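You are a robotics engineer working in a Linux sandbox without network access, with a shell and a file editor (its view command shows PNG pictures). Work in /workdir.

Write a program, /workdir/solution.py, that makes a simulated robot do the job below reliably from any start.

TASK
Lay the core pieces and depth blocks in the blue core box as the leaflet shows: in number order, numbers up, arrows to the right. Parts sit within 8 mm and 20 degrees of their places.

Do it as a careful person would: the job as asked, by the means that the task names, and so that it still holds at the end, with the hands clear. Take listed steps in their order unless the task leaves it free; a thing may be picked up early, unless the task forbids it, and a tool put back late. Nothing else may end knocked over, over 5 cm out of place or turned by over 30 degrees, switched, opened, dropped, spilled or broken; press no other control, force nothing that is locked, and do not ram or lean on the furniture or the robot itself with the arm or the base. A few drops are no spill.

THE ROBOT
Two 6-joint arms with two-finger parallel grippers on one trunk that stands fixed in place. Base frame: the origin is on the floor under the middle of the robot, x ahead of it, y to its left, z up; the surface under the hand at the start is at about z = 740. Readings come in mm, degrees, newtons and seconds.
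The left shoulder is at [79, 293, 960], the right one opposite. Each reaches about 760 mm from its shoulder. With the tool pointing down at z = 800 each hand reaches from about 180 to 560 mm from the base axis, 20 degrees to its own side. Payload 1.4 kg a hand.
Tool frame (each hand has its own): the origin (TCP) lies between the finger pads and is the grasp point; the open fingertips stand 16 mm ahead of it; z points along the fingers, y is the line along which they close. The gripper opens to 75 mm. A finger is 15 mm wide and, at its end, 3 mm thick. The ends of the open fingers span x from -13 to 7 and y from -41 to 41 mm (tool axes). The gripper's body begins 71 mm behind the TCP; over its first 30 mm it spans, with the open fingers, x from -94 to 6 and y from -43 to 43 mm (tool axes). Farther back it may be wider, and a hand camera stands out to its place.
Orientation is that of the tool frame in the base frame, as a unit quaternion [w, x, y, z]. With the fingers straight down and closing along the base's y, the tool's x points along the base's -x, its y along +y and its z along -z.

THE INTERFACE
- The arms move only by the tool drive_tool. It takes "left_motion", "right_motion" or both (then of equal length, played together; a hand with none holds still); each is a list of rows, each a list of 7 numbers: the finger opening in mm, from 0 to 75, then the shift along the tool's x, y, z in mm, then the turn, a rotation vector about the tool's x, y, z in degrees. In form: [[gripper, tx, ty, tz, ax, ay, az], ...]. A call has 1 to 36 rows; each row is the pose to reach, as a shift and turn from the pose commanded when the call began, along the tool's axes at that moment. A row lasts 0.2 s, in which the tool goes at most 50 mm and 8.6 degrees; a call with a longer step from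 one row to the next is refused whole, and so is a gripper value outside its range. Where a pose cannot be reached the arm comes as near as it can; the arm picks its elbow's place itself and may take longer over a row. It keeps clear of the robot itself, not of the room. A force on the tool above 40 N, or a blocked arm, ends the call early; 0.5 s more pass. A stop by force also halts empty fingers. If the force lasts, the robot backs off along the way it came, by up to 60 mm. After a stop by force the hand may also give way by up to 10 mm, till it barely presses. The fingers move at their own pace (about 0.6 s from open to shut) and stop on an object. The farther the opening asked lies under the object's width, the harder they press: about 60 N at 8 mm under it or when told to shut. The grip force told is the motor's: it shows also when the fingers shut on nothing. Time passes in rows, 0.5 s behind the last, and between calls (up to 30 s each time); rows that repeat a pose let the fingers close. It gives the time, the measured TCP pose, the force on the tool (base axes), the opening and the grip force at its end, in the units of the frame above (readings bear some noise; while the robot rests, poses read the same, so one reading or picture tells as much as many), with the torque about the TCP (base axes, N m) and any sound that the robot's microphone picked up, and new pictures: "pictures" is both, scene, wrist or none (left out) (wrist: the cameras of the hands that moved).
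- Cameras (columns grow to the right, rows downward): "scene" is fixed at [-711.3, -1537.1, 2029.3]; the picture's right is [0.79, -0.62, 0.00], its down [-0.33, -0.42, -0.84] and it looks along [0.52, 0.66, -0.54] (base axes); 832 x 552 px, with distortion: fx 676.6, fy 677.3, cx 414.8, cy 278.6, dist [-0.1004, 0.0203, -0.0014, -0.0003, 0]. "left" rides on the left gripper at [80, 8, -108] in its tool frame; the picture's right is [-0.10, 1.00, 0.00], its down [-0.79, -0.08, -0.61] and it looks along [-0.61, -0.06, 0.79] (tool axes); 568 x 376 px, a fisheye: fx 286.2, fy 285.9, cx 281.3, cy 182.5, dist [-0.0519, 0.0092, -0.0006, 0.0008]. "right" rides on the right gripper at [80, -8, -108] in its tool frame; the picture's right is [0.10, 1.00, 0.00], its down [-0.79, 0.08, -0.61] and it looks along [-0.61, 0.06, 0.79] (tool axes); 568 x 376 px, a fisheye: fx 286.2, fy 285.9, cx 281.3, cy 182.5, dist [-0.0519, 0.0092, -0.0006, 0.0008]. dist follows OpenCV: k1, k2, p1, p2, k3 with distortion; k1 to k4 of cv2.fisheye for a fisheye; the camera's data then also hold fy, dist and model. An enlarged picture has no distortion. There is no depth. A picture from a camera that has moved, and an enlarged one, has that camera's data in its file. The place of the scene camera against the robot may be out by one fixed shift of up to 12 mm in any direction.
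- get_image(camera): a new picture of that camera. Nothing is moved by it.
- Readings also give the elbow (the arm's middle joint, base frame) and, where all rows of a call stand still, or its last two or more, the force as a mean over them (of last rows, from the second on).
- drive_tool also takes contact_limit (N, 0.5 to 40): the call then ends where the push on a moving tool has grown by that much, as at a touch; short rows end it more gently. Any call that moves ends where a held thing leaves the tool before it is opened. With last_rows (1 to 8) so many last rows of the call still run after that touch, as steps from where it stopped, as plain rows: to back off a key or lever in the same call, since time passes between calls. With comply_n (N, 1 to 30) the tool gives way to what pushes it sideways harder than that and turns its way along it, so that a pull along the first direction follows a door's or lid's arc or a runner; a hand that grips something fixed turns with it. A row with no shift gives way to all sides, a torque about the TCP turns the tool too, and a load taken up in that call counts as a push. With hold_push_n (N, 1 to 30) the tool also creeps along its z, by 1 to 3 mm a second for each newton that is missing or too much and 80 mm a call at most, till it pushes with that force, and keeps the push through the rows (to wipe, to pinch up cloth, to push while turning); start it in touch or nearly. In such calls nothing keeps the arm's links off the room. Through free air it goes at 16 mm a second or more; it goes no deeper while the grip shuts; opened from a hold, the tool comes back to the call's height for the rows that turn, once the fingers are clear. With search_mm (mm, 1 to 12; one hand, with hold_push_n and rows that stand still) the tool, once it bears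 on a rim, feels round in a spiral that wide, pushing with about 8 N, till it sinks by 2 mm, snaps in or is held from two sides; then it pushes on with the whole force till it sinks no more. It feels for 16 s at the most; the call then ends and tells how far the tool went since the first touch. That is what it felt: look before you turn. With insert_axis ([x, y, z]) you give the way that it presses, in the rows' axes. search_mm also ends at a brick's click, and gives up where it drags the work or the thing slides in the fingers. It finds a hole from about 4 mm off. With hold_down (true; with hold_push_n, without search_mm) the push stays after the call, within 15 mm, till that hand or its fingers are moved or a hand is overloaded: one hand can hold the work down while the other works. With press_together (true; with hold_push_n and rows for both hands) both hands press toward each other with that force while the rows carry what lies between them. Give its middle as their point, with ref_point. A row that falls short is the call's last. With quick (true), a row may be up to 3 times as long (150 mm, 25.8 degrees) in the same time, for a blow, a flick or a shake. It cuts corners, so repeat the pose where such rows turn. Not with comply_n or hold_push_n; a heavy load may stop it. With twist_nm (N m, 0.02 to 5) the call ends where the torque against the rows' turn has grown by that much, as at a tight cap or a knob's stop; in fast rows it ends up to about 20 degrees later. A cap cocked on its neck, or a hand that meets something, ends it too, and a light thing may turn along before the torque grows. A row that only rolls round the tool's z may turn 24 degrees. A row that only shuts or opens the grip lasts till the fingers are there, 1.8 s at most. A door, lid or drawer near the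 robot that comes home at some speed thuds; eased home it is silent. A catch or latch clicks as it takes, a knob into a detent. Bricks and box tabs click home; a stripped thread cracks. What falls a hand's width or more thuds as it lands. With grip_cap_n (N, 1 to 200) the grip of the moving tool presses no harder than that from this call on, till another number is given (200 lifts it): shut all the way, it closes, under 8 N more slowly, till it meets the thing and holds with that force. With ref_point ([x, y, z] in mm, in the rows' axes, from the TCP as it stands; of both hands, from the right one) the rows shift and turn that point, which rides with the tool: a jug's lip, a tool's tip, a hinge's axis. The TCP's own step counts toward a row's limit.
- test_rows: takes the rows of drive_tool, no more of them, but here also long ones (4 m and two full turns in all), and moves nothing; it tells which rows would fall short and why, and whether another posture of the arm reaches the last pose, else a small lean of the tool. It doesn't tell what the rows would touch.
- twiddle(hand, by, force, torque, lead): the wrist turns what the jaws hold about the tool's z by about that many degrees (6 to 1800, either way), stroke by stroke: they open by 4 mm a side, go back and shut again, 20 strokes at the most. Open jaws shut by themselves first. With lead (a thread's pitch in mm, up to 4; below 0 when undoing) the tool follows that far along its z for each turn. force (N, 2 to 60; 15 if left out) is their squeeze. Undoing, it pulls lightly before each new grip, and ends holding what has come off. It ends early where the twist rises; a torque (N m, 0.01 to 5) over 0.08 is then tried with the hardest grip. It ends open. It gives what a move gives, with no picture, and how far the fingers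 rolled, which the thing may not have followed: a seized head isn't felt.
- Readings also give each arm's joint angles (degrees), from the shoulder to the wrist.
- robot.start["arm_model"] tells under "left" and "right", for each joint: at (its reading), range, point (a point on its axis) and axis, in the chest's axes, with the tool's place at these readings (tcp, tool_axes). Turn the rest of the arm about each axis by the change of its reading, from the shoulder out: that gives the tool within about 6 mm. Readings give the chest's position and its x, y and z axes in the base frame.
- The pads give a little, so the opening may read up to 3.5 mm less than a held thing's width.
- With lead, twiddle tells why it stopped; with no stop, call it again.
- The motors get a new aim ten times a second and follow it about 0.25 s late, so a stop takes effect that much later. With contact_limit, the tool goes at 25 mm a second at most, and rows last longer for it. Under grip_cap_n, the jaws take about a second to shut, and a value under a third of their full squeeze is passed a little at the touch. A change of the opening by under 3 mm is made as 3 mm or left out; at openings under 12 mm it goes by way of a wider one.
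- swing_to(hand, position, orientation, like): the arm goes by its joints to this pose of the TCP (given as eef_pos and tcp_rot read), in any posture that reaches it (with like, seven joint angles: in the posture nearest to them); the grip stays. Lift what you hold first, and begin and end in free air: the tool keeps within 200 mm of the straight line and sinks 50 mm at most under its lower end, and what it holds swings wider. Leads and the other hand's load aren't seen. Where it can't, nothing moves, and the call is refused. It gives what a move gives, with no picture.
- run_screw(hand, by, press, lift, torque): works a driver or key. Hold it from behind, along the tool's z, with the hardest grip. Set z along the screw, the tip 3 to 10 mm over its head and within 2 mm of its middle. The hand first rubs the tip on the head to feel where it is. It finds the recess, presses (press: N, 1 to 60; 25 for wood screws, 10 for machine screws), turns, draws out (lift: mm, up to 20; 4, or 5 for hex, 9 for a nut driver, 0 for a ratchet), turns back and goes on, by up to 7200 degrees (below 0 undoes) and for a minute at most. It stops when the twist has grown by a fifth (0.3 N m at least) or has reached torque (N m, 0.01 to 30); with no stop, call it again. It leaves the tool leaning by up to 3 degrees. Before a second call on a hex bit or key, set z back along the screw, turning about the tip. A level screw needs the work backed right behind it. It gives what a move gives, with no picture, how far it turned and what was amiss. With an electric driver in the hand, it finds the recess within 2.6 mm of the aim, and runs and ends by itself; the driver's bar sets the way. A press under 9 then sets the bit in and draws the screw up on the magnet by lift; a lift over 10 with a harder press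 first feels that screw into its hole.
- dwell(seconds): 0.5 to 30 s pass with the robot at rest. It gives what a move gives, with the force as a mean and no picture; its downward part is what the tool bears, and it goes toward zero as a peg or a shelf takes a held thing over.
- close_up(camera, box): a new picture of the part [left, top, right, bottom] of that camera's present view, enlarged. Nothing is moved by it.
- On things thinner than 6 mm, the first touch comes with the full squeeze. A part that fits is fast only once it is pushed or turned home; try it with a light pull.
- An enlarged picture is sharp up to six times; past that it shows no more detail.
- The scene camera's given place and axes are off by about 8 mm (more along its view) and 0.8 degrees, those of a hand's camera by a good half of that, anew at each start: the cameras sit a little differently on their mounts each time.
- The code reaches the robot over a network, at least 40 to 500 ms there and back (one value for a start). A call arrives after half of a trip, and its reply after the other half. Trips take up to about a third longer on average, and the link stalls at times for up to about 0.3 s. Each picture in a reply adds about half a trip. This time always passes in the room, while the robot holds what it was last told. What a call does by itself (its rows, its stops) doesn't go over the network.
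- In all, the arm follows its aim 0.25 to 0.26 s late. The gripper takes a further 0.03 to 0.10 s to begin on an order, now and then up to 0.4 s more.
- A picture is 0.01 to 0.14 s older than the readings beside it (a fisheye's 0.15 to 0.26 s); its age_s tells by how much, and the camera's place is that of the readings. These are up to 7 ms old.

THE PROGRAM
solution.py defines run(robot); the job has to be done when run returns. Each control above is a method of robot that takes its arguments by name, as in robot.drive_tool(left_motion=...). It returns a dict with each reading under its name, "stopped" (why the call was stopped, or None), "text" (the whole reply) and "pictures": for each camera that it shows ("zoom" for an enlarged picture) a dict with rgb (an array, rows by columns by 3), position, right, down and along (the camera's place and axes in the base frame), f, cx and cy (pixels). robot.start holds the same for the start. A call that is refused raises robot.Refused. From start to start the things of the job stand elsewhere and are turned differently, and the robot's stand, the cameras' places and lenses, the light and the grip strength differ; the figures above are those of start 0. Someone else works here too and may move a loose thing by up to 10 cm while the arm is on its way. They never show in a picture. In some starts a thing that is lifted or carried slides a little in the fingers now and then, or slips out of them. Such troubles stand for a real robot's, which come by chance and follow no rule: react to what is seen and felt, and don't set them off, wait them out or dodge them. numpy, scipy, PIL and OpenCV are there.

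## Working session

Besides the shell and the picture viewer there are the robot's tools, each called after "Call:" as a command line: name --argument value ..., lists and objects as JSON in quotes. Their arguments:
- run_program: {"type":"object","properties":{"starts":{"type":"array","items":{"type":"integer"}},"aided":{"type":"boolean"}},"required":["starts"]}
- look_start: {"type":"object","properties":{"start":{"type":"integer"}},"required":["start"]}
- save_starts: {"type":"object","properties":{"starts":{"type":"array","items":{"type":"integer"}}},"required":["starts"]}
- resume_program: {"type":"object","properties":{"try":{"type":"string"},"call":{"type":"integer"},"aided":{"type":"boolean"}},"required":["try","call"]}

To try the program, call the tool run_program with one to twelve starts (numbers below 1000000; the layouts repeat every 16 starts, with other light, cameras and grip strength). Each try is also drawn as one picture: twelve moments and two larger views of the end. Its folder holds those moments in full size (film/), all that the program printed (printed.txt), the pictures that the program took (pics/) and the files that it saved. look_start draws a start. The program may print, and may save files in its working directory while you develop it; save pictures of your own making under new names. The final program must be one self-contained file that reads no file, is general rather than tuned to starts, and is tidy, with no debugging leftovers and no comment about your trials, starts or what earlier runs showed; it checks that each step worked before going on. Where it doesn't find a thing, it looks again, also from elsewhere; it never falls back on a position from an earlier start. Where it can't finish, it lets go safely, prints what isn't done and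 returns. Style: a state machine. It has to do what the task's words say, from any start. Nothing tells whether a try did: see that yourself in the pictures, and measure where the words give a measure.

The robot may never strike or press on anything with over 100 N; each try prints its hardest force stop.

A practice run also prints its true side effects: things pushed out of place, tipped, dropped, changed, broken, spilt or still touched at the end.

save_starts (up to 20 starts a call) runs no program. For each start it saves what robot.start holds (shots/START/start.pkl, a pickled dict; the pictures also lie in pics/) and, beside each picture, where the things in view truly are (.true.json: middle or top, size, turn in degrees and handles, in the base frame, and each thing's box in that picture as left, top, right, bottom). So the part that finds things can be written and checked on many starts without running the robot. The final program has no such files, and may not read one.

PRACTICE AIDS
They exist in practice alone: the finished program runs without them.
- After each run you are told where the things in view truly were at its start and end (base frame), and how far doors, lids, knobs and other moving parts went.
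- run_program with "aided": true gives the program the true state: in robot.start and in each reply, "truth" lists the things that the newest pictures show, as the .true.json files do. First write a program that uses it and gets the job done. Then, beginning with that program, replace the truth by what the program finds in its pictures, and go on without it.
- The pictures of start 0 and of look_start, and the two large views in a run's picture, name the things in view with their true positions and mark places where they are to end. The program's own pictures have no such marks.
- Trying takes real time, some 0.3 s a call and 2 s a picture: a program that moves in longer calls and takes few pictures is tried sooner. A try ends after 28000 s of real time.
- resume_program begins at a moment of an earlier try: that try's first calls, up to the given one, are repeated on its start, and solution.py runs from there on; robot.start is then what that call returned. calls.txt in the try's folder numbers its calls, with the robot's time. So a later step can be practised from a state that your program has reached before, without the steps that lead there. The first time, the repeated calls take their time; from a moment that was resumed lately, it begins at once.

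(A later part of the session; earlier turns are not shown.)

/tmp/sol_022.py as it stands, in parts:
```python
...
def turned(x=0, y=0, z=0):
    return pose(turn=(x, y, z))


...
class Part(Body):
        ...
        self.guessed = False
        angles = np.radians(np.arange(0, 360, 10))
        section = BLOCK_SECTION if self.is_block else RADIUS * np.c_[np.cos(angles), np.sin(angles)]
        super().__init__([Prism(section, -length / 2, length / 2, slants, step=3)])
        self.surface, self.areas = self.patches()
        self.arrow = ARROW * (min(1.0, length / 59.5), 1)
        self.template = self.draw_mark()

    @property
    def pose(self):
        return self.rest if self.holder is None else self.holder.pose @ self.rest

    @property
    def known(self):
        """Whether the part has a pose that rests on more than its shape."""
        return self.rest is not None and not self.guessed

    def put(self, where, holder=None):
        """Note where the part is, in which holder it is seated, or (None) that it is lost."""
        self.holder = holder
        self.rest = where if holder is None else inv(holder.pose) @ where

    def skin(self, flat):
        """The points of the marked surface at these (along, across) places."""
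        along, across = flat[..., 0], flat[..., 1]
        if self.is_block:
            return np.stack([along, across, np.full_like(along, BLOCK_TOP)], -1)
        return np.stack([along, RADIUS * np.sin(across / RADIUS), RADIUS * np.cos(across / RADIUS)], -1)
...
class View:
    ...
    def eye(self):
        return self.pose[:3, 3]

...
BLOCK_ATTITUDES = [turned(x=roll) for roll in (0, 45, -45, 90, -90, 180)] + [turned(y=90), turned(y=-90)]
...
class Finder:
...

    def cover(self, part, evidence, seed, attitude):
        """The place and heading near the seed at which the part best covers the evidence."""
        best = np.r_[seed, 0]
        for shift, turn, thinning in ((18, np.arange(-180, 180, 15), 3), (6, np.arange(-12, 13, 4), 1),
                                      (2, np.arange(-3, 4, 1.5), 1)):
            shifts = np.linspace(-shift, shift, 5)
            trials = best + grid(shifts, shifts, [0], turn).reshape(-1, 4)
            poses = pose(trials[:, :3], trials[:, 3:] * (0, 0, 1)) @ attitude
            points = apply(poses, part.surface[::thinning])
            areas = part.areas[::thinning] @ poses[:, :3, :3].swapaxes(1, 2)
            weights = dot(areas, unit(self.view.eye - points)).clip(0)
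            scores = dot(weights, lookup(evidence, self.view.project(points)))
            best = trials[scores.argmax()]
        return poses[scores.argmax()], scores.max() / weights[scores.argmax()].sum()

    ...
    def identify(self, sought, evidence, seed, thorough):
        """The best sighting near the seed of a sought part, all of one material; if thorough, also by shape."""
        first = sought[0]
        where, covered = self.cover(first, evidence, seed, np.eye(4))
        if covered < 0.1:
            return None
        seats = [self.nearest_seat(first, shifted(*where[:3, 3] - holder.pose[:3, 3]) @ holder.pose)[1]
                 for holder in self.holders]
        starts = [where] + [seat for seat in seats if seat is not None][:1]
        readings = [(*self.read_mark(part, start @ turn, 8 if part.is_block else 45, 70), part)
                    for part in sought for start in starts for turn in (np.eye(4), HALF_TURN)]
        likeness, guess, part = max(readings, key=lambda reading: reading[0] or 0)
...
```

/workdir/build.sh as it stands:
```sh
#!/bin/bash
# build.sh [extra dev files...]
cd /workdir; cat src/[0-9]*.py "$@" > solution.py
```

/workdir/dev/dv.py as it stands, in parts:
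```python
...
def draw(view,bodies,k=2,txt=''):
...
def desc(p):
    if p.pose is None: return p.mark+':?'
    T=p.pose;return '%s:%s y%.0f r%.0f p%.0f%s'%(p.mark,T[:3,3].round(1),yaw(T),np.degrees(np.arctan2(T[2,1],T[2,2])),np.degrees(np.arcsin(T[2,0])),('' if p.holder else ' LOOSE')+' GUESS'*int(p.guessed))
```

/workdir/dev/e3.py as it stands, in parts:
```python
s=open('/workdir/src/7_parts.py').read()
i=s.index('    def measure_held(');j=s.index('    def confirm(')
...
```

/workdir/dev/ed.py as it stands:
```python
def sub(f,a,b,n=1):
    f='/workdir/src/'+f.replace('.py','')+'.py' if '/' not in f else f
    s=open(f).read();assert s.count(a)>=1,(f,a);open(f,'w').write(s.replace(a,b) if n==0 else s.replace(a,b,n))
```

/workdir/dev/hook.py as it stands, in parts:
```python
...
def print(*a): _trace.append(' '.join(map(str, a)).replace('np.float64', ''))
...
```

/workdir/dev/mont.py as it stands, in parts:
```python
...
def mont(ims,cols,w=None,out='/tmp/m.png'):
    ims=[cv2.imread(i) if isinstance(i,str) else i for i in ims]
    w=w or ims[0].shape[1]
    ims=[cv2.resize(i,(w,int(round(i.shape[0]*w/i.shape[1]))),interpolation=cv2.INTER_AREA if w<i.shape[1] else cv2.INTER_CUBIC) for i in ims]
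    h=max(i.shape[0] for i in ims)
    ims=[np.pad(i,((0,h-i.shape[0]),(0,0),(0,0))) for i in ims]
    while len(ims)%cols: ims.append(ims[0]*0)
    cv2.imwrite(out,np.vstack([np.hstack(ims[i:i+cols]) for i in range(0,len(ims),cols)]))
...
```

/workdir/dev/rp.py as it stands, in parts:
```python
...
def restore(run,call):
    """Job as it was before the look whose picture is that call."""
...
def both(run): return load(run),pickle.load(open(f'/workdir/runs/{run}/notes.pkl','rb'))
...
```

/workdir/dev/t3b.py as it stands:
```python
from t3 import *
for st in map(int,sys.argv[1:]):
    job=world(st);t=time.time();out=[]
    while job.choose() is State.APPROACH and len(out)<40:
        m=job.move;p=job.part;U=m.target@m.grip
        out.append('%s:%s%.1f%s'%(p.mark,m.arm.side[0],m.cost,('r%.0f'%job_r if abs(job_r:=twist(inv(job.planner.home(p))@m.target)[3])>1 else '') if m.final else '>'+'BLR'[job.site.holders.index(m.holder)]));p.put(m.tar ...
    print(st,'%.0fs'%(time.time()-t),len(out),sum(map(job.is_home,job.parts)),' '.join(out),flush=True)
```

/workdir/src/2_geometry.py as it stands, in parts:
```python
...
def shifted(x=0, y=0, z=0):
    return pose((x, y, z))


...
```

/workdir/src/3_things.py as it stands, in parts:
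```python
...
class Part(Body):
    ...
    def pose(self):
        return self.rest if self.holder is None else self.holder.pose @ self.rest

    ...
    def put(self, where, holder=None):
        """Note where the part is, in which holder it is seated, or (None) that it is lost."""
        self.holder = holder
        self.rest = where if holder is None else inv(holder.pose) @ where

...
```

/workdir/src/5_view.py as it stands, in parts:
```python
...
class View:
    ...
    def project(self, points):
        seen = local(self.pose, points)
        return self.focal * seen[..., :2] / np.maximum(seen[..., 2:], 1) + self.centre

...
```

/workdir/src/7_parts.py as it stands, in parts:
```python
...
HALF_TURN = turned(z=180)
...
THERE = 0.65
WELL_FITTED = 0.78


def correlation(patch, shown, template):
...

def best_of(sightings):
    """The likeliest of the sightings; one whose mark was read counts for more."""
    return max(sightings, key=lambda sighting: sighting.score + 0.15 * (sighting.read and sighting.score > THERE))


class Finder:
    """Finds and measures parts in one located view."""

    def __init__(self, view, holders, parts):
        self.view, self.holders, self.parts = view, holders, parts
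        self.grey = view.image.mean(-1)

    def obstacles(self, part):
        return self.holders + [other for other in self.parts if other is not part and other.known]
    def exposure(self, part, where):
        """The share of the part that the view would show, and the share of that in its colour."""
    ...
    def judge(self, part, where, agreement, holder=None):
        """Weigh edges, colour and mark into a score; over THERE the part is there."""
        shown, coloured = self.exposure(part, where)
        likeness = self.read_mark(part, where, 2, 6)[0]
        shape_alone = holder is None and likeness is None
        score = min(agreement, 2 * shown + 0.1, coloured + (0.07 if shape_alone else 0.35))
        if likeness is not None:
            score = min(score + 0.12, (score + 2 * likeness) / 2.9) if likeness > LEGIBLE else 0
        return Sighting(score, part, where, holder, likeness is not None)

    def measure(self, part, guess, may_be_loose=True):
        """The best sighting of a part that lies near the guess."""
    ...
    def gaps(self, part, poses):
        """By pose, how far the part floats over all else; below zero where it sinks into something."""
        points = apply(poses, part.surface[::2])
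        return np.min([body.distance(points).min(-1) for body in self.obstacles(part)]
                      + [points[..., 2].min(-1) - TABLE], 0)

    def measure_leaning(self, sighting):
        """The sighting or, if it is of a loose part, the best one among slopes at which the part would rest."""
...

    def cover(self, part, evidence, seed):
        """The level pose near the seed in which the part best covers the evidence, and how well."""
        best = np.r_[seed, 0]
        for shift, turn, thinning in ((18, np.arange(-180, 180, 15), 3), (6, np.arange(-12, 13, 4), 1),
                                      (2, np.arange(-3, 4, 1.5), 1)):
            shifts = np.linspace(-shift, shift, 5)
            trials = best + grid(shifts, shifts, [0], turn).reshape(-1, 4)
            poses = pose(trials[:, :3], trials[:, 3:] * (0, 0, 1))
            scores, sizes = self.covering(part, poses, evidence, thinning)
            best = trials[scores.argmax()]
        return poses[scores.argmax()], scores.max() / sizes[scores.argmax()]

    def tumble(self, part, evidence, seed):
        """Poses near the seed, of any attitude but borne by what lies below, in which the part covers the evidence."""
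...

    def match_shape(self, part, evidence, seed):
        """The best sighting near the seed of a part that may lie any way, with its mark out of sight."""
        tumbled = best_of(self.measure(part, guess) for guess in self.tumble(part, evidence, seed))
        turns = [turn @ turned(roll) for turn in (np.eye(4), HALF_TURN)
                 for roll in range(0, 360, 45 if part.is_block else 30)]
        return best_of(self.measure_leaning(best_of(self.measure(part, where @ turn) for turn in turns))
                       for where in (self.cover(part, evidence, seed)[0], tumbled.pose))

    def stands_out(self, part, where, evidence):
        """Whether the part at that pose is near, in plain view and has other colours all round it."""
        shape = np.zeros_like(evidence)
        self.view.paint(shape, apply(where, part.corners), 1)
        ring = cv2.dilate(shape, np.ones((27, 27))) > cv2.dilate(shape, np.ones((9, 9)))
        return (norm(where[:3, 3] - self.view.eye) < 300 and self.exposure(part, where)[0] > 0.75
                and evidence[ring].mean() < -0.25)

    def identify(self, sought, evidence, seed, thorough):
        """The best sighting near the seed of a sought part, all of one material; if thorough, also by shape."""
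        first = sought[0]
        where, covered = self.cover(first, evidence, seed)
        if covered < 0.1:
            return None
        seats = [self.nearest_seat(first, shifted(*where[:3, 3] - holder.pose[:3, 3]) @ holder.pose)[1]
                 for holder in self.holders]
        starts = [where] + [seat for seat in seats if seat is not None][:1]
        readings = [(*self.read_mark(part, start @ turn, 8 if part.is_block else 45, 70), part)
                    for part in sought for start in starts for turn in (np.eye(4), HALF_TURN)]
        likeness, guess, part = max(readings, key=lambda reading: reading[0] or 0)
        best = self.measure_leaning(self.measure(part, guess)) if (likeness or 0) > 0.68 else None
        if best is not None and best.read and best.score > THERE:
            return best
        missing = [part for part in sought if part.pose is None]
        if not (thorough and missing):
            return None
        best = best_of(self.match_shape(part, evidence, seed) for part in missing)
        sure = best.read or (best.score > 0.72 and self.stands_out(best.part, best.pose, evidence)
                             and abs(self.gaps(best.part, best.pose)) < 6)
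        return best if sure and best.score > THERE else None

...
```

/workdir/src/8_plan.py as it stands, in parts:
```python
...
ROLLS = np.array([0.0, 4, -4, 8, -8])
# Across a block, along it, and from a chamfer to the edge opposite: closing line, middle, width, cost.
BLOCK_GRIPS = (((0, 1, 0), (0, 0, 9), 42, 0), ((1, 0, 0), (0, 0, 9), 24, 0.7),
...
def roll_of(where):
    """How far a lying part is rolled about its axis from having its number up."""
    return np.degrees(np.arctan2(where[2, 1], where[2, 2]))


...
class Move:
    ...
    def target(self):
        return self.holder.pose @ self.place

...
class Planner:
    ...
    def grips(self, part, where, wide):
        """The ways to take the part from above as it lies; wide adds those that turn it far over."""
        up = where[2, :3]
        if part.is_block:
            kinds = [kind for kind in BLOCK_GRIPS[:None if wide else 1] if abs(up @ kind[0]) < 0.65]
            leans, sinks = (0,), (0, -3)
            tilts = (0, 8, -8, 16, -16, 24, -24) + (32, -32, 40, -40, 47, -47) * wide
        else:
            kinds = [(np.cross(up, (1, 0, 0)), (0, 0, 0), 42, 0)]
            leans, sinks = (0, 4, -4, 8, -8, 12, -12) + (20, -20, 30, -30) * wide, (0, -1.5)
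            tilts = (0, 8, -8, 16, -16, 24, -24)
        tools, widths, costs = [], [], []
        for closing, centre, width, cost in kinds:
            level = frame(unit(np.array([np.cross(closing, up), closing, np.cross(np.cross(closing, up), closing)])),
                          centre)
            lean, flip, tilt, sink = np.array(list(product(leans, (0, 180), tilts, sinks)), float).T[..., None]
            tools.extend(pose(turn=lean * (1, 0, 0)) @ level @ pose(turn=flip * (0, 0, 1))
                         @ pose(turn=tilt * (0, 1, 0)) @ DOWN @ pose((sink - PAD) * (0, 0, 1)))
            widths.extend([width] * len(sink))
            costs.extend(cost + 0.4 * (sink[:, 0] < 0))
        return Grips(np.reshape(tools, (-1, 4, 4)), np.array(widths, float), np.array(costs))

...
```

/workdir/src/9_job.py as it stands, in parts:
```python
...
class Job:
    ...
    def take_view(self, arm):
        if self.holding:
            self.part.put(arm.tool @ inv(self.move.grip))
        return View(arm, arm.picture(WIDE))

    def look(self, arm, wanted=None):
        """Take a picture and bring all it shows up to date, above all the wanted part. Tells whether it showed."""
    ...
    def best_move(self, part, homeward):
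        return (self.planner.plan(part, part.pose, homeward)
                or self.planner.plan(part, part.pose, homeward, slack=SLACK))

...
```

```bash
cd /workdir; tail -n +47 /tmp/b8.txt; pgrep -af b8.py
```

```text
 39 9:[232.9 221.5 765.1] y90 r-29 p0 GUESS => 9:[232.9 221.6 765. ] y90 r-1 p-0 GUESS (13.5>30.3s)
021_start59 5
 27 9:? => 9:[312. 392.8 789.3] y-84 r-150 p75 LOOSE GUESS (12.2>48.5s)
022_start33 17
 187 4:[400.5 -79.8 770.1] y-90 r126 p-0 GUESS => 4:[400.2 -79.7 769.7] y-90 r138 p-0 GUESS (3.7>12.9s)
022_start39 20
 254 6:[413.3 107.3 769.6] y-89 r117 p-0 GUESS => 6:[413.2 115.6 769.7] y91 r82 p-0 GUESS (3.7>9.1s)
 262 6:[413.4 115.9 769.8] y91 r63 p-0 GUESS => 6:[413.3 115.1 770.1] y91 r70 p0 GUESS (4.0>10.8s)
 316 12.4:[ 393.9 -280.5 767. ] y-93 r102 p-87 LOOSE GUESS => 12.4:[ 391.9 -280.9 766.7] y21 r-37 p76 LOOSE GUESS (1.2>3.3s)
 322 12.4:[ 392. -280.9 774.4] y-21 r180 p-84 LOOSE GUESS => 12.4:[ 389.9 -281.1 764. ] y175 r102 p-74 LOOSE GUESS (1.8>3.6s)
 325 12.4:? => 12.4:[ 388.4 -282.2 761.7] y176 r18 p-59 LOOSE (1.5>3.5s)
 328 12.4:[ 390.3 -280.6 764.4] y-180 r17 p-68 LOOSE => 12.4:[ 391.2 -279.6 774.6] y75 r-84 p-82 LOOSE GUESS (1.2>3.8s)
 444 12.7:? => 12.7:[445.5 128.4 796.8] y-100 r-47 p10 LOOSE (2.3>3.9s)
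 448 12.7:[447.8 130. 795.6] y-99 r42 p7 LOOSE GUESS => 12.7:[445.5 126.6 799.1] y-99 r-48 p9 LOOSE (2.1>3.5s)
 450 12.7:? => 12.7:[440.8 130.4 799.1] y83 r53 p-8 LOOSE GUESS (5.7>6.4s)
022_start45 30
 37 12.0:? => 12.0:[374.4 217.4 772.1] y-85 r88 p47 LOOSE GUESS (2.4>5.3s)
 39 12.0:? => 12.0:[374.2 215. 774.9] y-83 r-4 p32 LOOSE (2.8>5.5s)
 41 12.0:[374.8 213.5 771.3] y-78 r-98 p78 LOOSE GUESS => 12.0:[374.6 216.1 773.6] y96 r2 p-51 LOOSE GUESS (2.4>5.0s)
 59 12.0:[373.8 219.1 775.6] y-84 r-90 p24 LOOSE GUESS => 12.0:[373.6 216.3 775.1] y-83 r-7 p29 LOOSE (2.7>4.4s)
 427 9:[301.1 278.5 764.8] y90 r-163 p-0 GUESS => 9:[301. 278.6 765.1] y90 r-173 p0 GUESS (2.6>6.8s)
 512 10:? => 10:[ 387.9 -200.5 779.7] y-90 r-0 p-60 LOOSE (7.3>4.6s)
 514 10:? => 10:[ 388. -194.3 791.5] y97 r101 p74 LOOSE GUESS (17.4>6.1s)
 516 10:? => 10:[ 388. -200.6 779.3] y-91 r-5 p-60 LOOSE GUESS (9.7>5.2s)
 518 10:? => 10:[ 388. -200.2 780. ] y-91 r4 p-61 LOOSE GUESS (14.7>6.1s)
 522 10:? => 10:[ 387.7 -201.5 779.3] y-91 r-0 p-60 LOOSE (10.2>5.5s)
 526 10:? => 10:[ 388.1 -201.5 780.6] y-90 r1 p-61 LOOSE (11.9>12.1s)
022_start51 24
 50 1:[ 377.5 -203. 765.4] y-90 r91 p0 GUESS => 1:[ 377.5 -204.9 765.4] y-90 r-67 p0 GUESS (3.3>8.6s)
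 351 11:? => 11:[297.3 -92.9 783.3] y-157 r-76 p20 LOOSE GUESS (5.0>4.6s)
 353 11:? => 11:[297.4 -92.6 783.6] y-157 r-76 p20 LOOSE GUESS (5.7>4.7s)
 355 11:? => 11:[297.3 -92.9 783.5] y-157 r-77 p21 LOOSE GUESS (4.8>4.6s)
 358 11:[290.4 -93.3 791. ] y39 r64 p15 LOOSE GUESS => 11:[297.4 -92.8 783.2] y-157 r-76 p20 LOOSE GUESS (3.7>5.6s)
 387 11:? => 11:[297.3 -92.7 782.9] y-157 r-77 p21 LOOSE (13.7>14.8s)
 389 11:? => 11:[297.3 -93.3 783.3] y-157 r-76 p20 LOOSE GUESS (5.8>5.7s)
 391 11:[294.8 -94.1 787.7] y-157 r98 p12 LOOSE GUESS => 11:[297.3 -92.7 783.5] y-157 r-76 p21 LOOSE GUESS (1.8>5.2s)
 399 11:? => 11:[297.3 -92.7 784. ] y-157 r-76 p20 LOOSE GUESS (9.2>7.3s)
 401 11:? => 11:[297.3 -92.7 783.5] y-157 r-76 p20 LOOSE GUESS (6.0>5.5s)
 403 11:[296.9 -93. 784.1] y-157 r96 p20 LOOSE GUESS => 11:[297.2 -92.8 783.4] y-157 r-76 p20 LOOSE GUESS (2.0>4.7s)
done
```

```bash
cd /workdir/dev; cat > b14.py <<'E'
from rp import *
ims=[];cache={}
for a in sys.argv[1:]:
    name,c=a.split('/');c=int(c);run=cache.get(name) or cache.setdefault(name,both(name))
    job,arm,w=restore(run,c);v=job.take_view(arm);job.take_view=lambda a:v
    ms=Finder.measure_leaning
    def ml(self,s):
        r=ms(self,s)
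        if r.score>.6:
            o=(r.part.rest,r.part.holder);r.part.put(r.pose,r.holder);print('    ',round(r.score,2),r.read,desc(r.part),np.round(self.exposure(r.part,r.pose),2),self.gaps(r.part,r.pose).round(1));r.part.rest,r.part.holder=o
        return r
    Finder.measure_leaning=ml;t=time.time();job.look(arm,w);Finder.measure_leaning=ms
    print(a,'%.1fs'%(time.time()-t),desc(w))
    im=draw(v,[p for p in job.parts if p.guessed or p is w],2,a)
    if w.pose is not None:
        u=(v.project(w.pose[:3,3])*2);im=cv2.getRectSubPix(im,(500,500),tuple(map(float,u)));cv2.putText(im,a,(5,25),0,.7,(0,0,255),2)
    ims.append(cv2.resize(im,(440,440)))
mont(ims,3)
E
python3 b14.py 018_start32/129 019_start44/39 019_start44/372 021_start59/27 019_start39/412 019_start39/459 022_start39/328 022_start45/514 019_start39/414
```

```text
     0.79 False 2:[514.6 -56.6 769.2] y-87 r-38 p0 [0.8 0.9] 0.2
     0.88 False 2:[514.3 -50.1 769.3] y-87 r19 p-0 [0.6 0.9] 0.1
     0.66 False 2:[516.7 -95.1 768.8] y93 r-92 p0 [1.  0.7] -0.1
     0.68 False 2:[516.2 -82.  769.2] y-87 r150 p-0 [0.9 0.8] 0.5
     0.77 False 2:[515.2 -66.1 769.3] y-87 r121 p-0 [0.8 0.8] 0.4
     0.75 False 2:[515.6 -72.4 769.2] y93 r109 p0 [0.8 0.8] 0.1
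018_start32/129 34.3s 2:[515.2 -66.1 769.3] y-87 r121 p-0 GUESS
     0.67 False 12.0:[421.1 170.2 769. ] y-84 r-6 p-2 LOOSE GUESS [1. 1.] 2.3
     0.83 False 12.0:[416.6 168.3 774.2] y-90 r-151 p0 LOOSE GUESS [0.9 1. ] 1.6
019_start44/39 9.3s 12.0:[416.6 168.3 774.2] y-90 r-151 p0 LOOSE GUESS
     0.82 False 12:[421.7 264.8 765.3] y90 r-178 p-0 [1. 1.] 0.0
     0.83 False 12:[420.9 262.7 772.5] y90 r-143 p26 LOOSE [1. 1.] -2.6
019_start44/372 7.0s 12:[420.9 262.7 772.5] y90 r-143 p26 LOOSE GUESS
     0.69 False 7:[308.8 392.7 796.2] y100 r-42 p-76 LOOSE [0.8 0.6] -0.6
     0.7 False 9:[311.9 393.7 785.9] y-83 r133 p75 LOOSE [1.  0.7] -3.8
     0.68 False 7:[308.8 392.5 798.6] y-80 r-12 p76 LOOSE [0.8 0.6] 1.3
     0.74 False 9:[312.  392.8 789.3] y-84 r-150 p75 LOOSE [0.9 0.7] -0.9
021_start59/27 48.9s 7:?
     0.69 False 12.7:[437.3 127.9 801.3] y-89 r-135 p0 LOOSE [1.  0.9] 3.2
     0.75 False 12.7:[438.1 127.8 800.3] y91 r134 p-0 LOOSE [1. 1.] 3.0
019_start39/412 3.3s 12.7:[438.1 127.8 800.3] y91 r134 p-0 LOOSE GUESS
     0.63 False 12.7:[436.5 129.1 801.6] y-90 r131 p1 LOOSE [1.  0.8] 1.7
     0.79 False 12.7:[439.2 129.1 800.7] y90 r125 p-1 LOOSE [1.  0.8] 2.3
019_start39/459 3.7s 12.7:[439.2 129.1 800.7] y90 r125 p-1 LOOSE GUESS
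     0.76 False 12.4:[ 391.2 -279.6  774.6] y75 r-84 p-82 LOOSE GUESS [1. 1.] 2.4
022_start39/328 3.1s 12.4:[ 391.2 -279.6  774.6] y75 r-84 p-82 LOOSE GUESS
     0.86 False 10:[ 388.  -194.3  791.5] y97 r101 p74 LOOSE [1.  0.9] 0.1
022_start45/514 5.2s 10:[ 388.  -194.3  791.5] y97 r101 p74 LOOSE GUESS
     0.64 False 12.7:[439.1 129.4 798.2] y-88 r142 p-1 LOOSE [1.  0.9] -0.4
     0.82 False 12.7:[436.  129.1 808. ] y-92 r113 p7 LOOSE [1. 1.] 0.2
019_start39/414 3.5s 12.7:[436.  129.1 808. ] y-92 r113 p7 LOOSE GUESS
```

View /tmp/m.png

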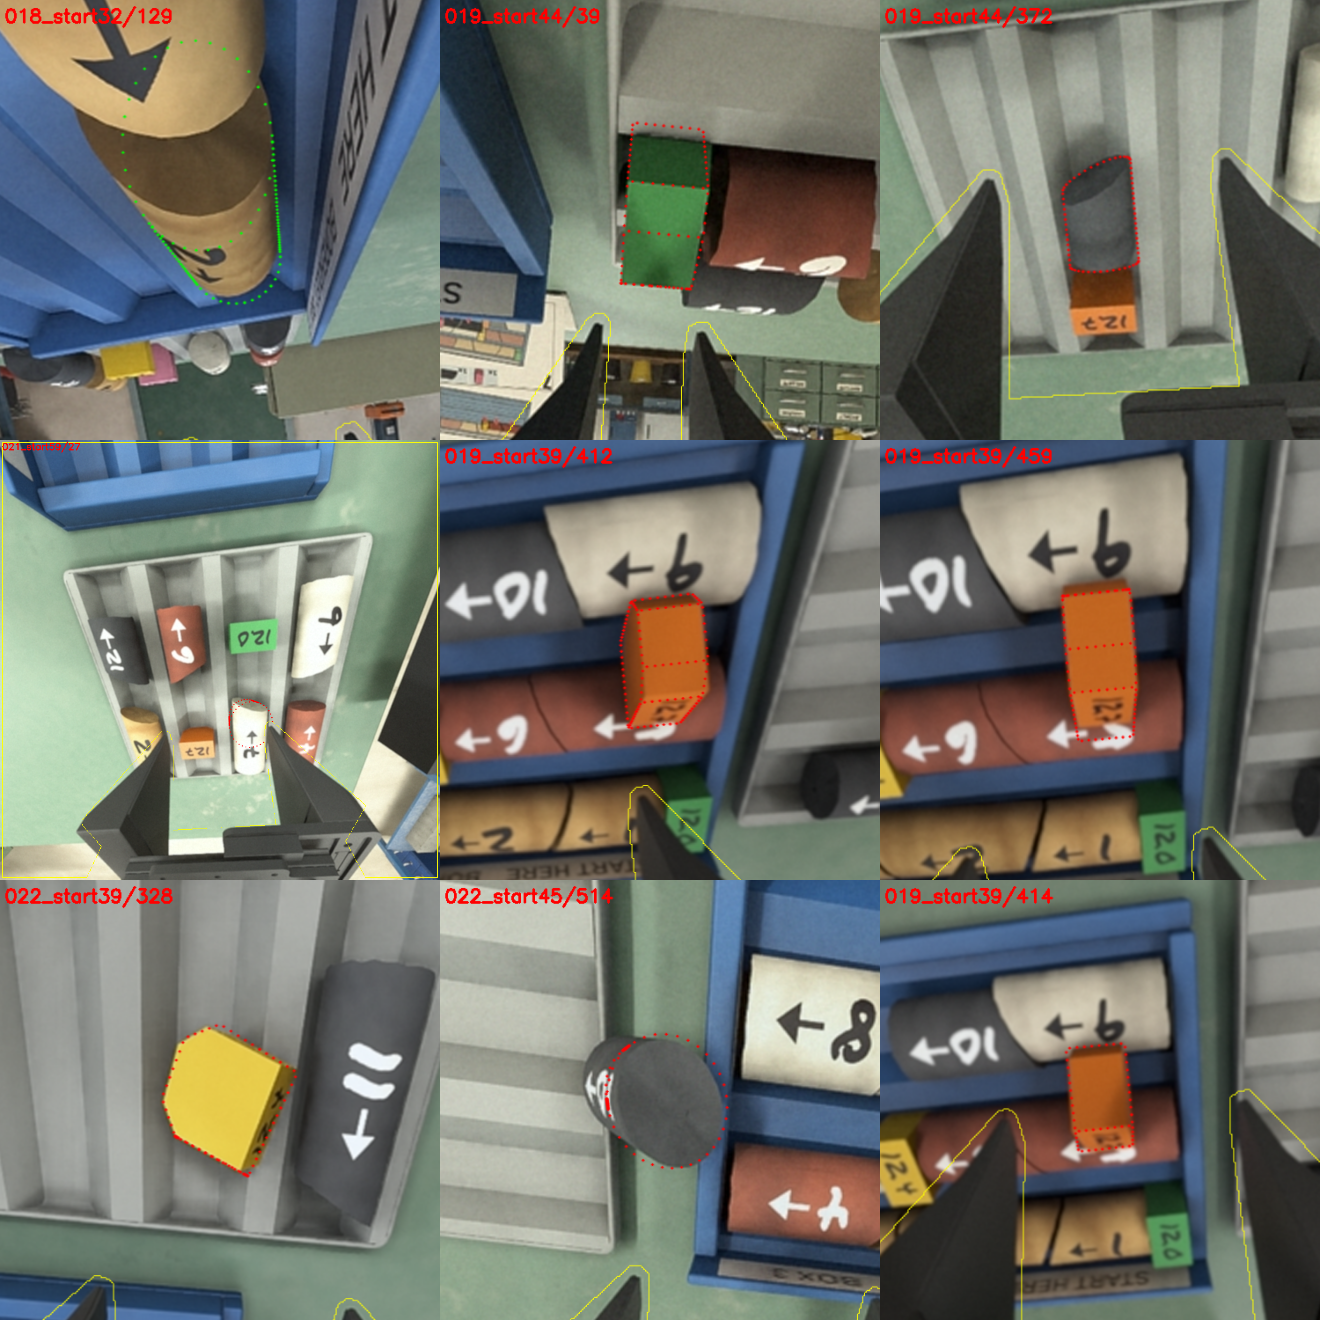

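```bash
cd /workdir; python3 - <<'E'
import sys; sys.path.insert(0,'dev')
from ed import *
s=open('src/7_parts.py').read()
a=s.index("    def match_shape(");b=s.index("    def stands_out(")
sub('7_parts',s[a:b],'''    def measure_turns(self, part, where):
        """The best sighting among the poses in which the part would have much the same outline."""
        rolls = range(0, 360, 90 if part.is_block else 30)
        return best_of(self.measure(part, where @ turn @ turned(roll))
                       for turn in (np.eye(4), HALF_TURN) for roll in rolls)

    def match_shape(self, part, evidence, seed):
        """The best sighting near the seed of a part that may lie any way, with its mark out of sight."""
        attitudes = BLOCK_ATTITUDES if part.is_block else [np.eye(4)]
        level = self.measure_leaning(best_of(self.measure_turns(part, self.cover(part, evidence, seed, attitude)[0])
                                             for attitude in attitudes))
        if level.merit > 0.85:
            return level
        tumbled = best_of(self.measure(part, guess) for guess in self.tumble(part, evidence, seed))
        return best_of([level, self.measure_leaning(self.measure_turns(part, tumbled.pose))])

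''')
a=s.index("\n\ndef best_of(");b=s.index("class Finder")
sub('7_parts',s[a:b],'''
    @property
    def merit(self):
        """The score, raised where the mark was read and where the part lies in a channel."""
        return self.score + (self.score > THERE) * (0.15 * self.read + 0.06 * (self.holder is not None))


def best_of(sightings):
    return max(sightings, key=attrgetter("merit"))


''')
sub('7_parts',"WELL_FITTED = 0.78\n","WELL_FITTED = 0.78\nBLOCK_ATTITUDES = [turned(x=roll) for roll in (0, 45, -45)] + [turned(y=90)]\n")
sub('7_parts',"def cover(self, part, evidence, seed):","def cover(self, part, evidence, seed, attitude):")
sub('7_parts',"self.cover(first, evidence, seed)","self.cover(first, evidence, seed, np.eye(4))")
sub('7_parts'," * (0, 0, 1))\n            scores"," * (0, 0, 1)) @ attitude\n            scores")
sub('7_parts',"The level pose near the seed in which the part best covers the evidence, and how well.","The pose of that attitude near the seed in which the part best covers the evidence, and how well.")
sub('7_parts',"coloured + (0.07 if shape_alone else 0.35)","coloured + (0 if shape_alone else 0.35)")
E
./build.sh dev/hook.py; cd dev; python3 b14.py 018_start32/129 019_start44/39 019_start44/372 021_start59/27 019_start39/412 019_start39/459 022_start39/328 022_start45/514 019_start39/414 | grep -v '^   '; (timeout 3000 python3 b8.py /tmp/sol_022.py '0[12][12789]' > /tmp/b8.txt 2>&1; echo done >> /tmp/b8.txt) >/dev/null 2>&1 &
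```

```text
018_start32/129 33.9s 2:[515.2 -66.1 769.3] y-87 r121 p-0 GUESS
019_start44/39 10.7s 12.0:[416.4 168.7 766.2] y-90 r-45 p-0 GUESS
019_start44/372 2.9s 12:[421.7 264.8 765.3] y90 r-178 p-0 GUESS
021_start59/27 47.0s 7:?
019_start39/412 4.2s 12.7:[438.1 127.8 800.3] y91 r134 p-0 LOOSE GUESS
019_start39/459 4.0s 12.7:[440.5 128.1 795.5] y-92 r109 p6 LOOSE GUESS
022_start39/328 1.5s 12.4:[ 390.3 -280.6  764.4] y-180 r17 p-68 LOOSE
022_start45/514 5.8s 10:[ 388.  -194.3  791.5] y97 r101 p74 LOOSE GUESS
019_start39/414 3.6s 12.7:[436.  129.1 808. ] y-92 r113 p7 LOOSE GUESS
```

```bash
cd /workdir/dev; cat > b15.py <<'E'
from rp import *
run=both('022_start45')
job,arm,w=restore(run,512);job.look(arm,w)
def show(p):
    t=time.time();mv=job.best_move(p,True)
    print(desc(p),mv and (round(mv.cost,1),mv.arm.side,mv.width,mv.final,mv.target[:3,3],round(roll_of(mv.target)),(p.pose@mv.grip)[:3,2]*57.3,(mv.target@mv.grip)[:3,2]*57.3),round(time.time()-t,1))
show(w)
for pos,yw,pt,r in (((388,-200,779),-90,60,180),((388,-200,779),-90,60,90),((388,-200,785),90,-60,0),((388,-200,785),-90,75,0),((220,-100,770),0,90,0),((220,-100,770),70,90,0),((220,-100,770),180,-90,0),((520,-100,770),-90,90,0),((520,100,770),90,89,40),((400,-300,785),30,88,0)):
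    w.put(shifted(*pos)@turned(z=yw)@turned(y=pt)@turned(r));show(w)
E
python3 b15.py
```

```text
10:[ 387.9 -200.5  779.7] y-90 r-0 p-60 LOOSE (np.float64(6.4), 'right', np.float64(42.0), False, array([ 366.3, -275. ,  765. ]), 0, array([  0.1,  23.3, -52.3]), array([  0.1,  34. , -46.1])) 15.3
10:[ 388. -200.  779.] y-90 r180 p-60 LOOSE (np.float64(41.6), 'right', np.float64(42.0), False, array([ 438.8, -275.6,  766.5]), 128, array([ 23.2,  17.9, -49.2]), array([ 17.6,  33.5, -43. ])) 27.2
10:[ 388. -200.  779.] y-90 r90 p-60 LOOSE (np.float64(19.1), 'right', np.float64(42.0), False, array([ 438.8, -275.6,  766.5]), 38, array([ 23.2,  17.9, -49.2]), array([ 17.6,  33.5, -43. ])) 24.5
10:[ 388. -200.  785.] y90 r0 p60 LOOSE (np.float64(4.1), 'right', np.float64(42.0), True, array([292.5,  66.2, 769.3]), 0, array([  0. ,  23.3, -52.3]), array([  0.4,  33.7, -46.4])) 6.9
10:[ 388. -200.  785.] y-90 r0 p-75 LOOSE None 5.9
10:[ 220. -100.  770.] y0 r0 p-90 LOOSE None 2.9
10:[ 220. -100.  770.] y70 r0 p-90 LOOSE None 5.1
10:[ 220. -100.  770.] y180 r0 p90 LOOSE None 2.8
10:[ 520. -100.  770.] y-90 r0 p-90 LOOSE None 5.3
10:[520. 100. 770.] y90 r40 p-89 LOOSE None 4.9
10:[ 400. -300.  785.] y30 r0 p-88 LOOSE None 4.7
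```

```bash
cd /workdir; python3 - <<'E'
import sys; sys.path.insert(0,'dev')
from ed import *
sub('8_plan','''    """How far a lying part is rolled about its axis from having its number up."""
    return np.degrees(np.arctan2(where[2, 1], where[2, 2]))
''','''    """How far a part is rolled about its axis from having its number up; not at all if it stands on end."""
    return np.degrees(np.arctan2(where[2, 1], where[2, 2])) if abs(where[2, 0]) < 0.98 else 0.0
''')
sub('8_plan','''            leans, sinks = (0,), (0, -3)
            tilts = (0, 8, -8, 16, -16, 24, -24) + (32, -32, 40, -40, 47, -47) * wide
''','''            leans, sinks = (0,), (0, -3)
            tilts = SMALL_TILTS + LARGE_TILTS * wide
''')
sub('8_plan','''            kinds = [(np.cross(up, (1, 0, 0)), (0, 0, 0), 42, 0)]
''','''            kinds = [(turned(-roll_of(where))[:3, 1], (0, 0, 0), 42, 0)]
''')
sub('8_plan','''            tilts = (0, 8, -8, 16, -16, 24, -24)
        tools''','''            tilts = SMALL_TILTS if abs(up[0]) < 0.75 else SMALL_TILTS[-2:] + LARGE_TILTS
        tools''')
sub('8_plan','''# Across a block''','''SMALL_TILTS = (0, 8, -8, 16, -16, 24, -24)
LARGE_TILTS = (32, -32, 40, -40, 47, -47)
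# Across a block''')
E
sleep 420; cat /tmp/b8.txt | cut -c1-170
```

```text
011_start0 8
011_start2 26
011_start6 30
011_start7 6
012_start2 1
012_start6 0
017_start19 0
017_start26 0
017_start29 0
017_start30 0
017_start31 0
018_start32 8
 129 2:[514.6 -56.6 769.2] y-87 r-38 p0 GUESS => 2:[515.2 -66.1 769.3] y-87 r121 p-0 GUESS (4.6>39.6s)
018_start38 2
018_start42 0
019_start33 22
019_start39 30
 221 6:[509.1 76.7 789.3] y-96 r-62 p-11 LOOSE GUESS => 6:[509.2 78.3 793.1] y-96 r-57 p-19 LOOSE (3.2>5.3s)
 223 6:[506.8 77.8 793.3] y-93 r144 p-17 LOOSE GUESS => 6:[509.2 75.7 787.5] y-97 r126 p-10 LOOSE GUESS (5.3>5.2s)
 285 12.4:? => 12.4:[ 393.3 -287.2 764.5] y-176 r1 p-68 LOOSE GUESS (2.6>2.0s)
 287 12.4:? => 12.4:[ 393.1 -287.1 764.6] y-176 r2 p-68 LOOSE (3.0>3.1s)
 289 12.4:[ 392.7 -286.2 764.4] y162 r-22 p-66 LOOSE => 12.4:[ 392.8 -287.4 763.7] y-179 r-1 p-68 LOOSE (1.5>4.2s)
 410 12.7:? => 12.7:[440. 128.2 795.3] y-90 r-44 p0 LOOSE (2.9>5.3s)
 412 12.7:[438.7 128.7 796.7] y-91 r-45 p-0 LOOSE => 12.7:[438.1 127.8 800.3] y91 r134 p-0 LOOSE GUESS (1.8>4.8s)
 414 12.7:? => 12.7:[436. 129.1 808. ] y-92 r113 p7 LOOSE GUESS (2.7>4.2s)
 424 12.7:? => 12.7:[439.2 126.9 805.9] y-94 r-152 p6 LOOSE GUESS (3.1>5.2s)
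 453 12.7:? => 12.7:[436.9 127.4 807.5] y87 r-113 p-7 LOOSE GUESS (3.1>5.6s)
 457 12.7:? => 12.7:[438.4 129.4 793.7] y-90 r-48 p3 LOOSE (2.5>9.3s)
 459 12.7:? => 12.7:[440.5 128.1 795.5] y-92 r109 p6 LOOSE GUESS (2.6>4.9s)
 461 12.7:[433.9 129.5 795.5] y-89 r-52 p1 LOOSE GUESS => 12.7:[439.1 125.9 794. ] y83 r48 p-8 LOOSE GUESS (7.4>11.1s)
019_start44 28
 35 12.0:[416.9 167.2 765.2] y-90 r90 p-0 GUESS => 12.0:[415.9 167.3 766. ] y-91 r-44 p0 (2.0>7.9s)
 39 12.0:[419.4 168.7 765.7] y88 r42 p0 GUESS => 12.0:[416.4 168.7 766.2] y-90 r-45 p-0 GUESS (2.3>10.4s)
 45 12.0:? => 12.0:[417. 167.9 765.5] y-91 r88 p1 GUESS (2.7>3.4s)
 47 12.0:[420. 167.9 765. ] y-91 r92 p-0 GUESS => 12.0:[422.9 167.8 765.3] y90 r-134 p0 GUESS (1.8>2.8s)
 49 12.0:[417.7 168.2 765.6] y-90 r-42 p-0 GUESS => 12.0:[416.6 168. 765.6] y89 r44 p-0 GUESS (2.3>3.2s)
 173 5:[ 403.9 -207.4 792. ] y152 r-119 p-7 LOOSE GUESS => 5:[ 406.2 -209.5 785. ] y154 r-61 p-30 LOOSE GUESS (5.8>5.5s)
 175 5:? => 5:[ 405.9 -209.6 785.8] y154 r-58 p-29 LOOSE GUESS (5.9>5.9s)
 177 5:? => 5:[ 405.7 -209.7 785.2] y155 r-59 p-30 LOOSE GUESS (5.8>6.0s)
 179 5:? => 5:[ 406.1 -210.1 784.1] y154 r-64 p-29 LOOSE GUESS (6.2>6.7s)
 184 5:[ 400.4 -208.2 781.2] y164 r-58 p-16 LOOSE => 5:[ 401. -212.2 787.9] y159 r-63 p-24 LOOSE (3.8>1.2s)
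021_start50 1
021_start52 14
021_start53 0
021_start56 0
```

```bash
cd /workdir; sed -n '/021_start57/,$p' /tmp/b8.txt | cut -c1-150; pgrep -af b8.py; grep -n "SMALL_TILTS" src/8_plan.py
```

```text
021_start57 5
 39 9:[232.9 221.5 765.1] y90 r-29 p0 GUESS => 9:[232.9 221.6 765. ] y90 r5 p-0 GUESS (14.4>30.8s)
021_start59 5
022_start33 17
 187 4:[400.5 -79.8 770.1] y-90 r126 p-0 GUESS => 4:[400.3 -79.7 769.7] y-90 r138 p-0 GUESS (3.4>3.8s)
022_start39 20
 254 6:[413.3 107.3 769.6] y-89 r117 p-0 GUESS => 6:[413.2 115.6 769.7] y91 r82 p-0 GUESS (4.0>4.3s)
 316 12.4:[ 393.9 -280.5 767. ] y-93 r102 p-87 LOOSE GUESS => 12.4:[ 391.9 -280.9 766.7] y21 r-37 p76 LOOSE GUESS (1.2>4.1s)
 322 12.4:[ 392. -280.9 774.4] y-21 r180 p-84 LOOSE GUESS => 12.4:[ 389.9 -281.1 764. ] y175 r102 p-74 LOOSE GUESS (1.6>4.7s)
 325 12.4:? => 12.4:[ 388.4 -282.2 761.7] y176 r18 p-59 LOOSE (1.8>4.1s)
 444 12.7:? => 12.7:[445.5 128.4 796.8] y-100 r-47 p10 LOOSE (2.3>4.6s)
 448 12.7:[447.8 130. 795.6] y-99 r42 p7 LOOSE GUESS => 12.7:[445.5 126.6 799.1] y-99 r-48 p9 LOOSE (1.6>4.0s)
 450 12.7:? => 12.7:[440.8 130.4 799.1] y83 r53 p-8 LOOSE GUESS (5.7>6.2s)
022_start45 30
 37 12.0:? => 12.0:[374.4 217.4 772.1] y-85 r88 p47 LOOSE GUESS (2.9>4.4s)
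 39 12.0:? => 12.0:[374.2 215. 774.9] y-83 r-4 p32 LOOSE (3.1>4.8s)
 41 12.0:[374.8 213.5 771.3] y-78 r-98 p78 LOOSE GUESS => 12.0:[374.6 216.1 773.6] y96 r2 p-51 LOOSE GUESS (2.5>4.6s)
 59 12.0:[373.8 219.1 775.6] y-84 r-90 p24 LOOSE GUESS => 12.0:[373.6 216.3 775.1] y-83 r-7 p29 LOOSE (2.6>6.3s)
 427 9:[301.1 278.5 764.8] y90 r-163 p-0 GUESS => 9:[301. 278.6 765.1] y90 r-173 p0 GUESS (2.6>2.3s)
 512 10:? => 10:[ 387.9 -200.5 779.7] y-90 r-0 p-60 LOOSE (7.3>5.3s)
 514 10:? => 10:[ 388. -194.3 791.5] y97 r101 p74 LOOSE GUESS (18.6>5.4s)
 516 10:? => 10:[ 388.1 -200.7 779.1] y-91 r-5 p-60 LOOSE GUESS (9.1>5.5s)
 518 10:? => 10:[ 388. -200.2 780. ] y-91 r4 p-61 LOOSE GUESS (14.0>5.4s)
 522 10:? => 10:[ 387.7 -201.5 779.3] y-91 r-0 p-60 LOOSE (10.8>6.0s)
 526 10:? => 10:[ 388.1 -201.5 780.6] y-90 r1 p-61 LOOSE (11.2>12.2s)
022_start51 24
 50 1:[ 377.5 -203. 765.4] y-90 r91 p0 GUESS => 1:[ 377.5 -204.9 765.4] y-90 r-67 p0 GUESS (3.5>4.0s)
 351 11:? => 11:[297.3 -92.9 783.3] y-157 r-76 p20 LOOSE GUESS (5.7>5.2s)
 353 11:? => 11:[297.4 -92.6 783.6] y-157 r-76 p20 LOOSE GUESS (5.2>5.5s)
 355 11:? => 11:[296.9 -93.2 784.2] y-157 r-74 p21 LOOSE GUESS (6.1>2.4s)
 358 11:[290.4 -93.3 791. ] y39 r64 p15 LOOSE GUESS => 11:[297.4 -92.8 783.2] y-157 r-76 p20 LOOSE GUESS (3.2>4.6s)
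 387 11:? => 11:[297.3 -92.7 782.9] y-157 r-77 p21 LOOSE (12.4>13.0s)
 389 11:? => 11:[297.3 -93.3 783.3] y-157 r-76 p20 LOOSE GUESS (6.3>5.8s)
 391 11:[294.8 -94.1 787.7] y-157 r98 p12 LOOSE GUESS => 11:[297.3 -92.7 783.5] y-157 r-76 p21 LOOSE GUESS (2.2>5.0s)
 399 11:? => 11:[297.3 -92.7 784. ] y-157 r-76 p20 LOOSE GUESS (7.8>5.8s)
 401 11:? => 11:[297.3 -92.7 783.5] y-157 r-76 p20 LOOSE GUESS (5.3>5.2s)
 403 11:[296.9 -93. 784.1] y-157 r96 p20 LOOSE GUESS => 11:[297.2 -92.8 783.4] y-157 r-76 p20 LOOSE GUESS (2.0>5.2s)
done
8:SMALL_TILTS = (0, 8, -8, 16, -16, 24, -24)
131:            tilts = SMALL_TILTS + LARGE_TILTS * wide
135:            tilts = SMALL_TILTS if abs(up[0]) < 0.75 else SMALL_TILTS[-2:] + LARGE_TILTS
```

```bash
cd /workdir; ./build.sh dev/hook.py; cd dev; python3 b15.py | sed 's/np.float64//g; s/array//g' & timeout 500 python3 t3b.py 0 3 6 9 12 2>&1 | tail -12 | cut -c1-220; wait
```

```text
0 24s 22 16 12.0:l0.4 1:r5.4>B 1:l2.3 2:l5.4>B 2:r1.9 3:r0.5 4:l4.0>B 4:r0.5 5:r2.7 6:l1.1 12.4:r0.2 7:l2.8>B 7:r0.0 8:r0.0 12:l5.3>B 12:r2.8>R 9:l0.0 10:r0.0 12.7:l0.2 11:r0.0 12:r0.0 12.9:r0.0
3 12s 19 16 12.0:l0.0 1:r3.8>B 1:l0.5 2:l0.5 3:r1.1 4:l4.5>B 4:r0.5 5:r2.8>B 5:l0.0 6:l0.0 12.4:r0.4 7:l0.2 8:r0.0 9:l0.0 10:r0.4 12.7:l0.0 11:r0.0 12:l0.0 12.9:r0.0
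6 28s 26 16 12.0:l3.5 1:r9.1>B 1:l5.1r4 2:l12.0>L 2:l3.8 3:r7.5r4 4:l12.8>B 4:r9.8>R 4:r3.9r4 5:r5.7>B 5:l0.3 6:l0.4 12.4:r4.7>B 12.4:l2.1 7:l5.9r4 8:r0.1 10:r9.5>B 10:l3.2>L 12:l8.3>B 12:r3.2>R 9:l0.0 10:l0.0 12.7:l0.0 
9 7s 17 16 12.0:l0.0 1:r1.1 2:l1.0 3:r0.8 4:l3.9>B 4:r0.5 5:r0.2 6:l0.0 12.4:r0.0 7:l1.3 8:r0.0 9:l0.0 10:r0.0 12.7:l0.0 11:r0.0 12:l1.8 12.9:r0.0
12 36s 17 16 12.0:l0.0 1:r3.4 2:l2.7 3:r0.6 4:l3.9>B 4:r0.5 5:r0.7 6:l0.0 12.4:r0.0 7:l2.5 8:r0.0 9:l0.0 10:r0.0 12.7:l0.0 11:r0.0 12:l2.5 12.9:r0.0
10:[ 387.9 -200.5  779.7] y-90 r-0 p-60 LOOSE ((6.2), 'right', (42.0), False, ([ 366.3, -275. ,  765. ]), 0, ([  0.2,  30.4, -48.6]), ([ -0.1, -27.2, -50.4])) 15.5
10:[ 388. -200.  779.] y-90 r180 p-60 LOOSE ((40.5), 'right', (42.0), False, ([ 370.8, -275.1,  766.5]), 120, ([ 26.9,  30.6, -40.3]), ([ 27.1,  19.4, -46.6])) 40.4
10:[ 388. -200.  779.] y-90 r90 p-60 LOOSE ((18.0), 'right', (42.0), False, ([ 370.8, -275.1,  766.5]), 30, ([ 26.9,  30.6, -40.3]), ([ 27.1,  19.4, -46.6])) 40.9
10:[ 388. -200.  785.] y90 r0 p60 LOOSE ((3.7), 'right', (42.0), True, ([292.5,  66.2, 769.3]), 0, ([  0. ,  30.4, -48.6]), ([  0.3,  26.9, -50.6])) 7.1
10:[ 388. -200.  785.] y-90 r0 p-75 LOOSE ((8.0), 'right', (42.0), False, ([ 366.3, -275. ,  765. ]), 0, ([ -0. ,  36.8, -43.9]), ([  0.2,  32.9, -46.9])) 4.5
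10:[ 220. -100.  770.] y0 r0 p-90 LOOSE ((26.6), 'left', (42.0), False, ([286. , -86.8, 770.8]), 0, ([-39.4, -14.3, -39.1]), ([-14.8, -38.9, -39.4])) 2.1
10:[ 220. -100.  770.] y70 r0 p-90 LOOSE ((11.6), 'left', (42.0), True, ([292.5,  66.2, 769.3]), 0, ([-12.6, -34.6, -43.9]), ([ -0.6, -43.9, -36.8])) 1.6
10:[ 220. -100.  770.] y180 r0 p90 LOOSE ((26.9), 'left', (42.0), False, ([223.7, 249.8, 766.5]), 0, ([-39.4, -14.3, -39.1]), ([-14.8, -38.9, -39.4])) 2.4
10:[ 520. -100.  770.] y-90 r0 p-90 LOOSE ((10.4), 'right', (42.0), False, ([ 429.8, -275.5,  766.5]), 0, ([  2.9,  41.8, -39.1]), ([ -2.6,  39.1, -41.8])) 2.2
10:[520. 100. 770.] y90 r40 p-89 LOOSE ((16.4), 'left', (42.0), False, ([369.3, 303.1, 766.5]), 0, ([-14.5, -39.2, -39.2]), ([ 14.9,  38.4, -39.9])) 2.4
10:[ 400. -300.  785.] y30 r0 p-88 LOOSE ((27.1), 'right', (42.0), False, ([ 438.8, -275.6,  766.5]), 0, ([-20.5, -36.8, -38.9]), ([ 21.9,  37.4, -37.5])) 2.4
```

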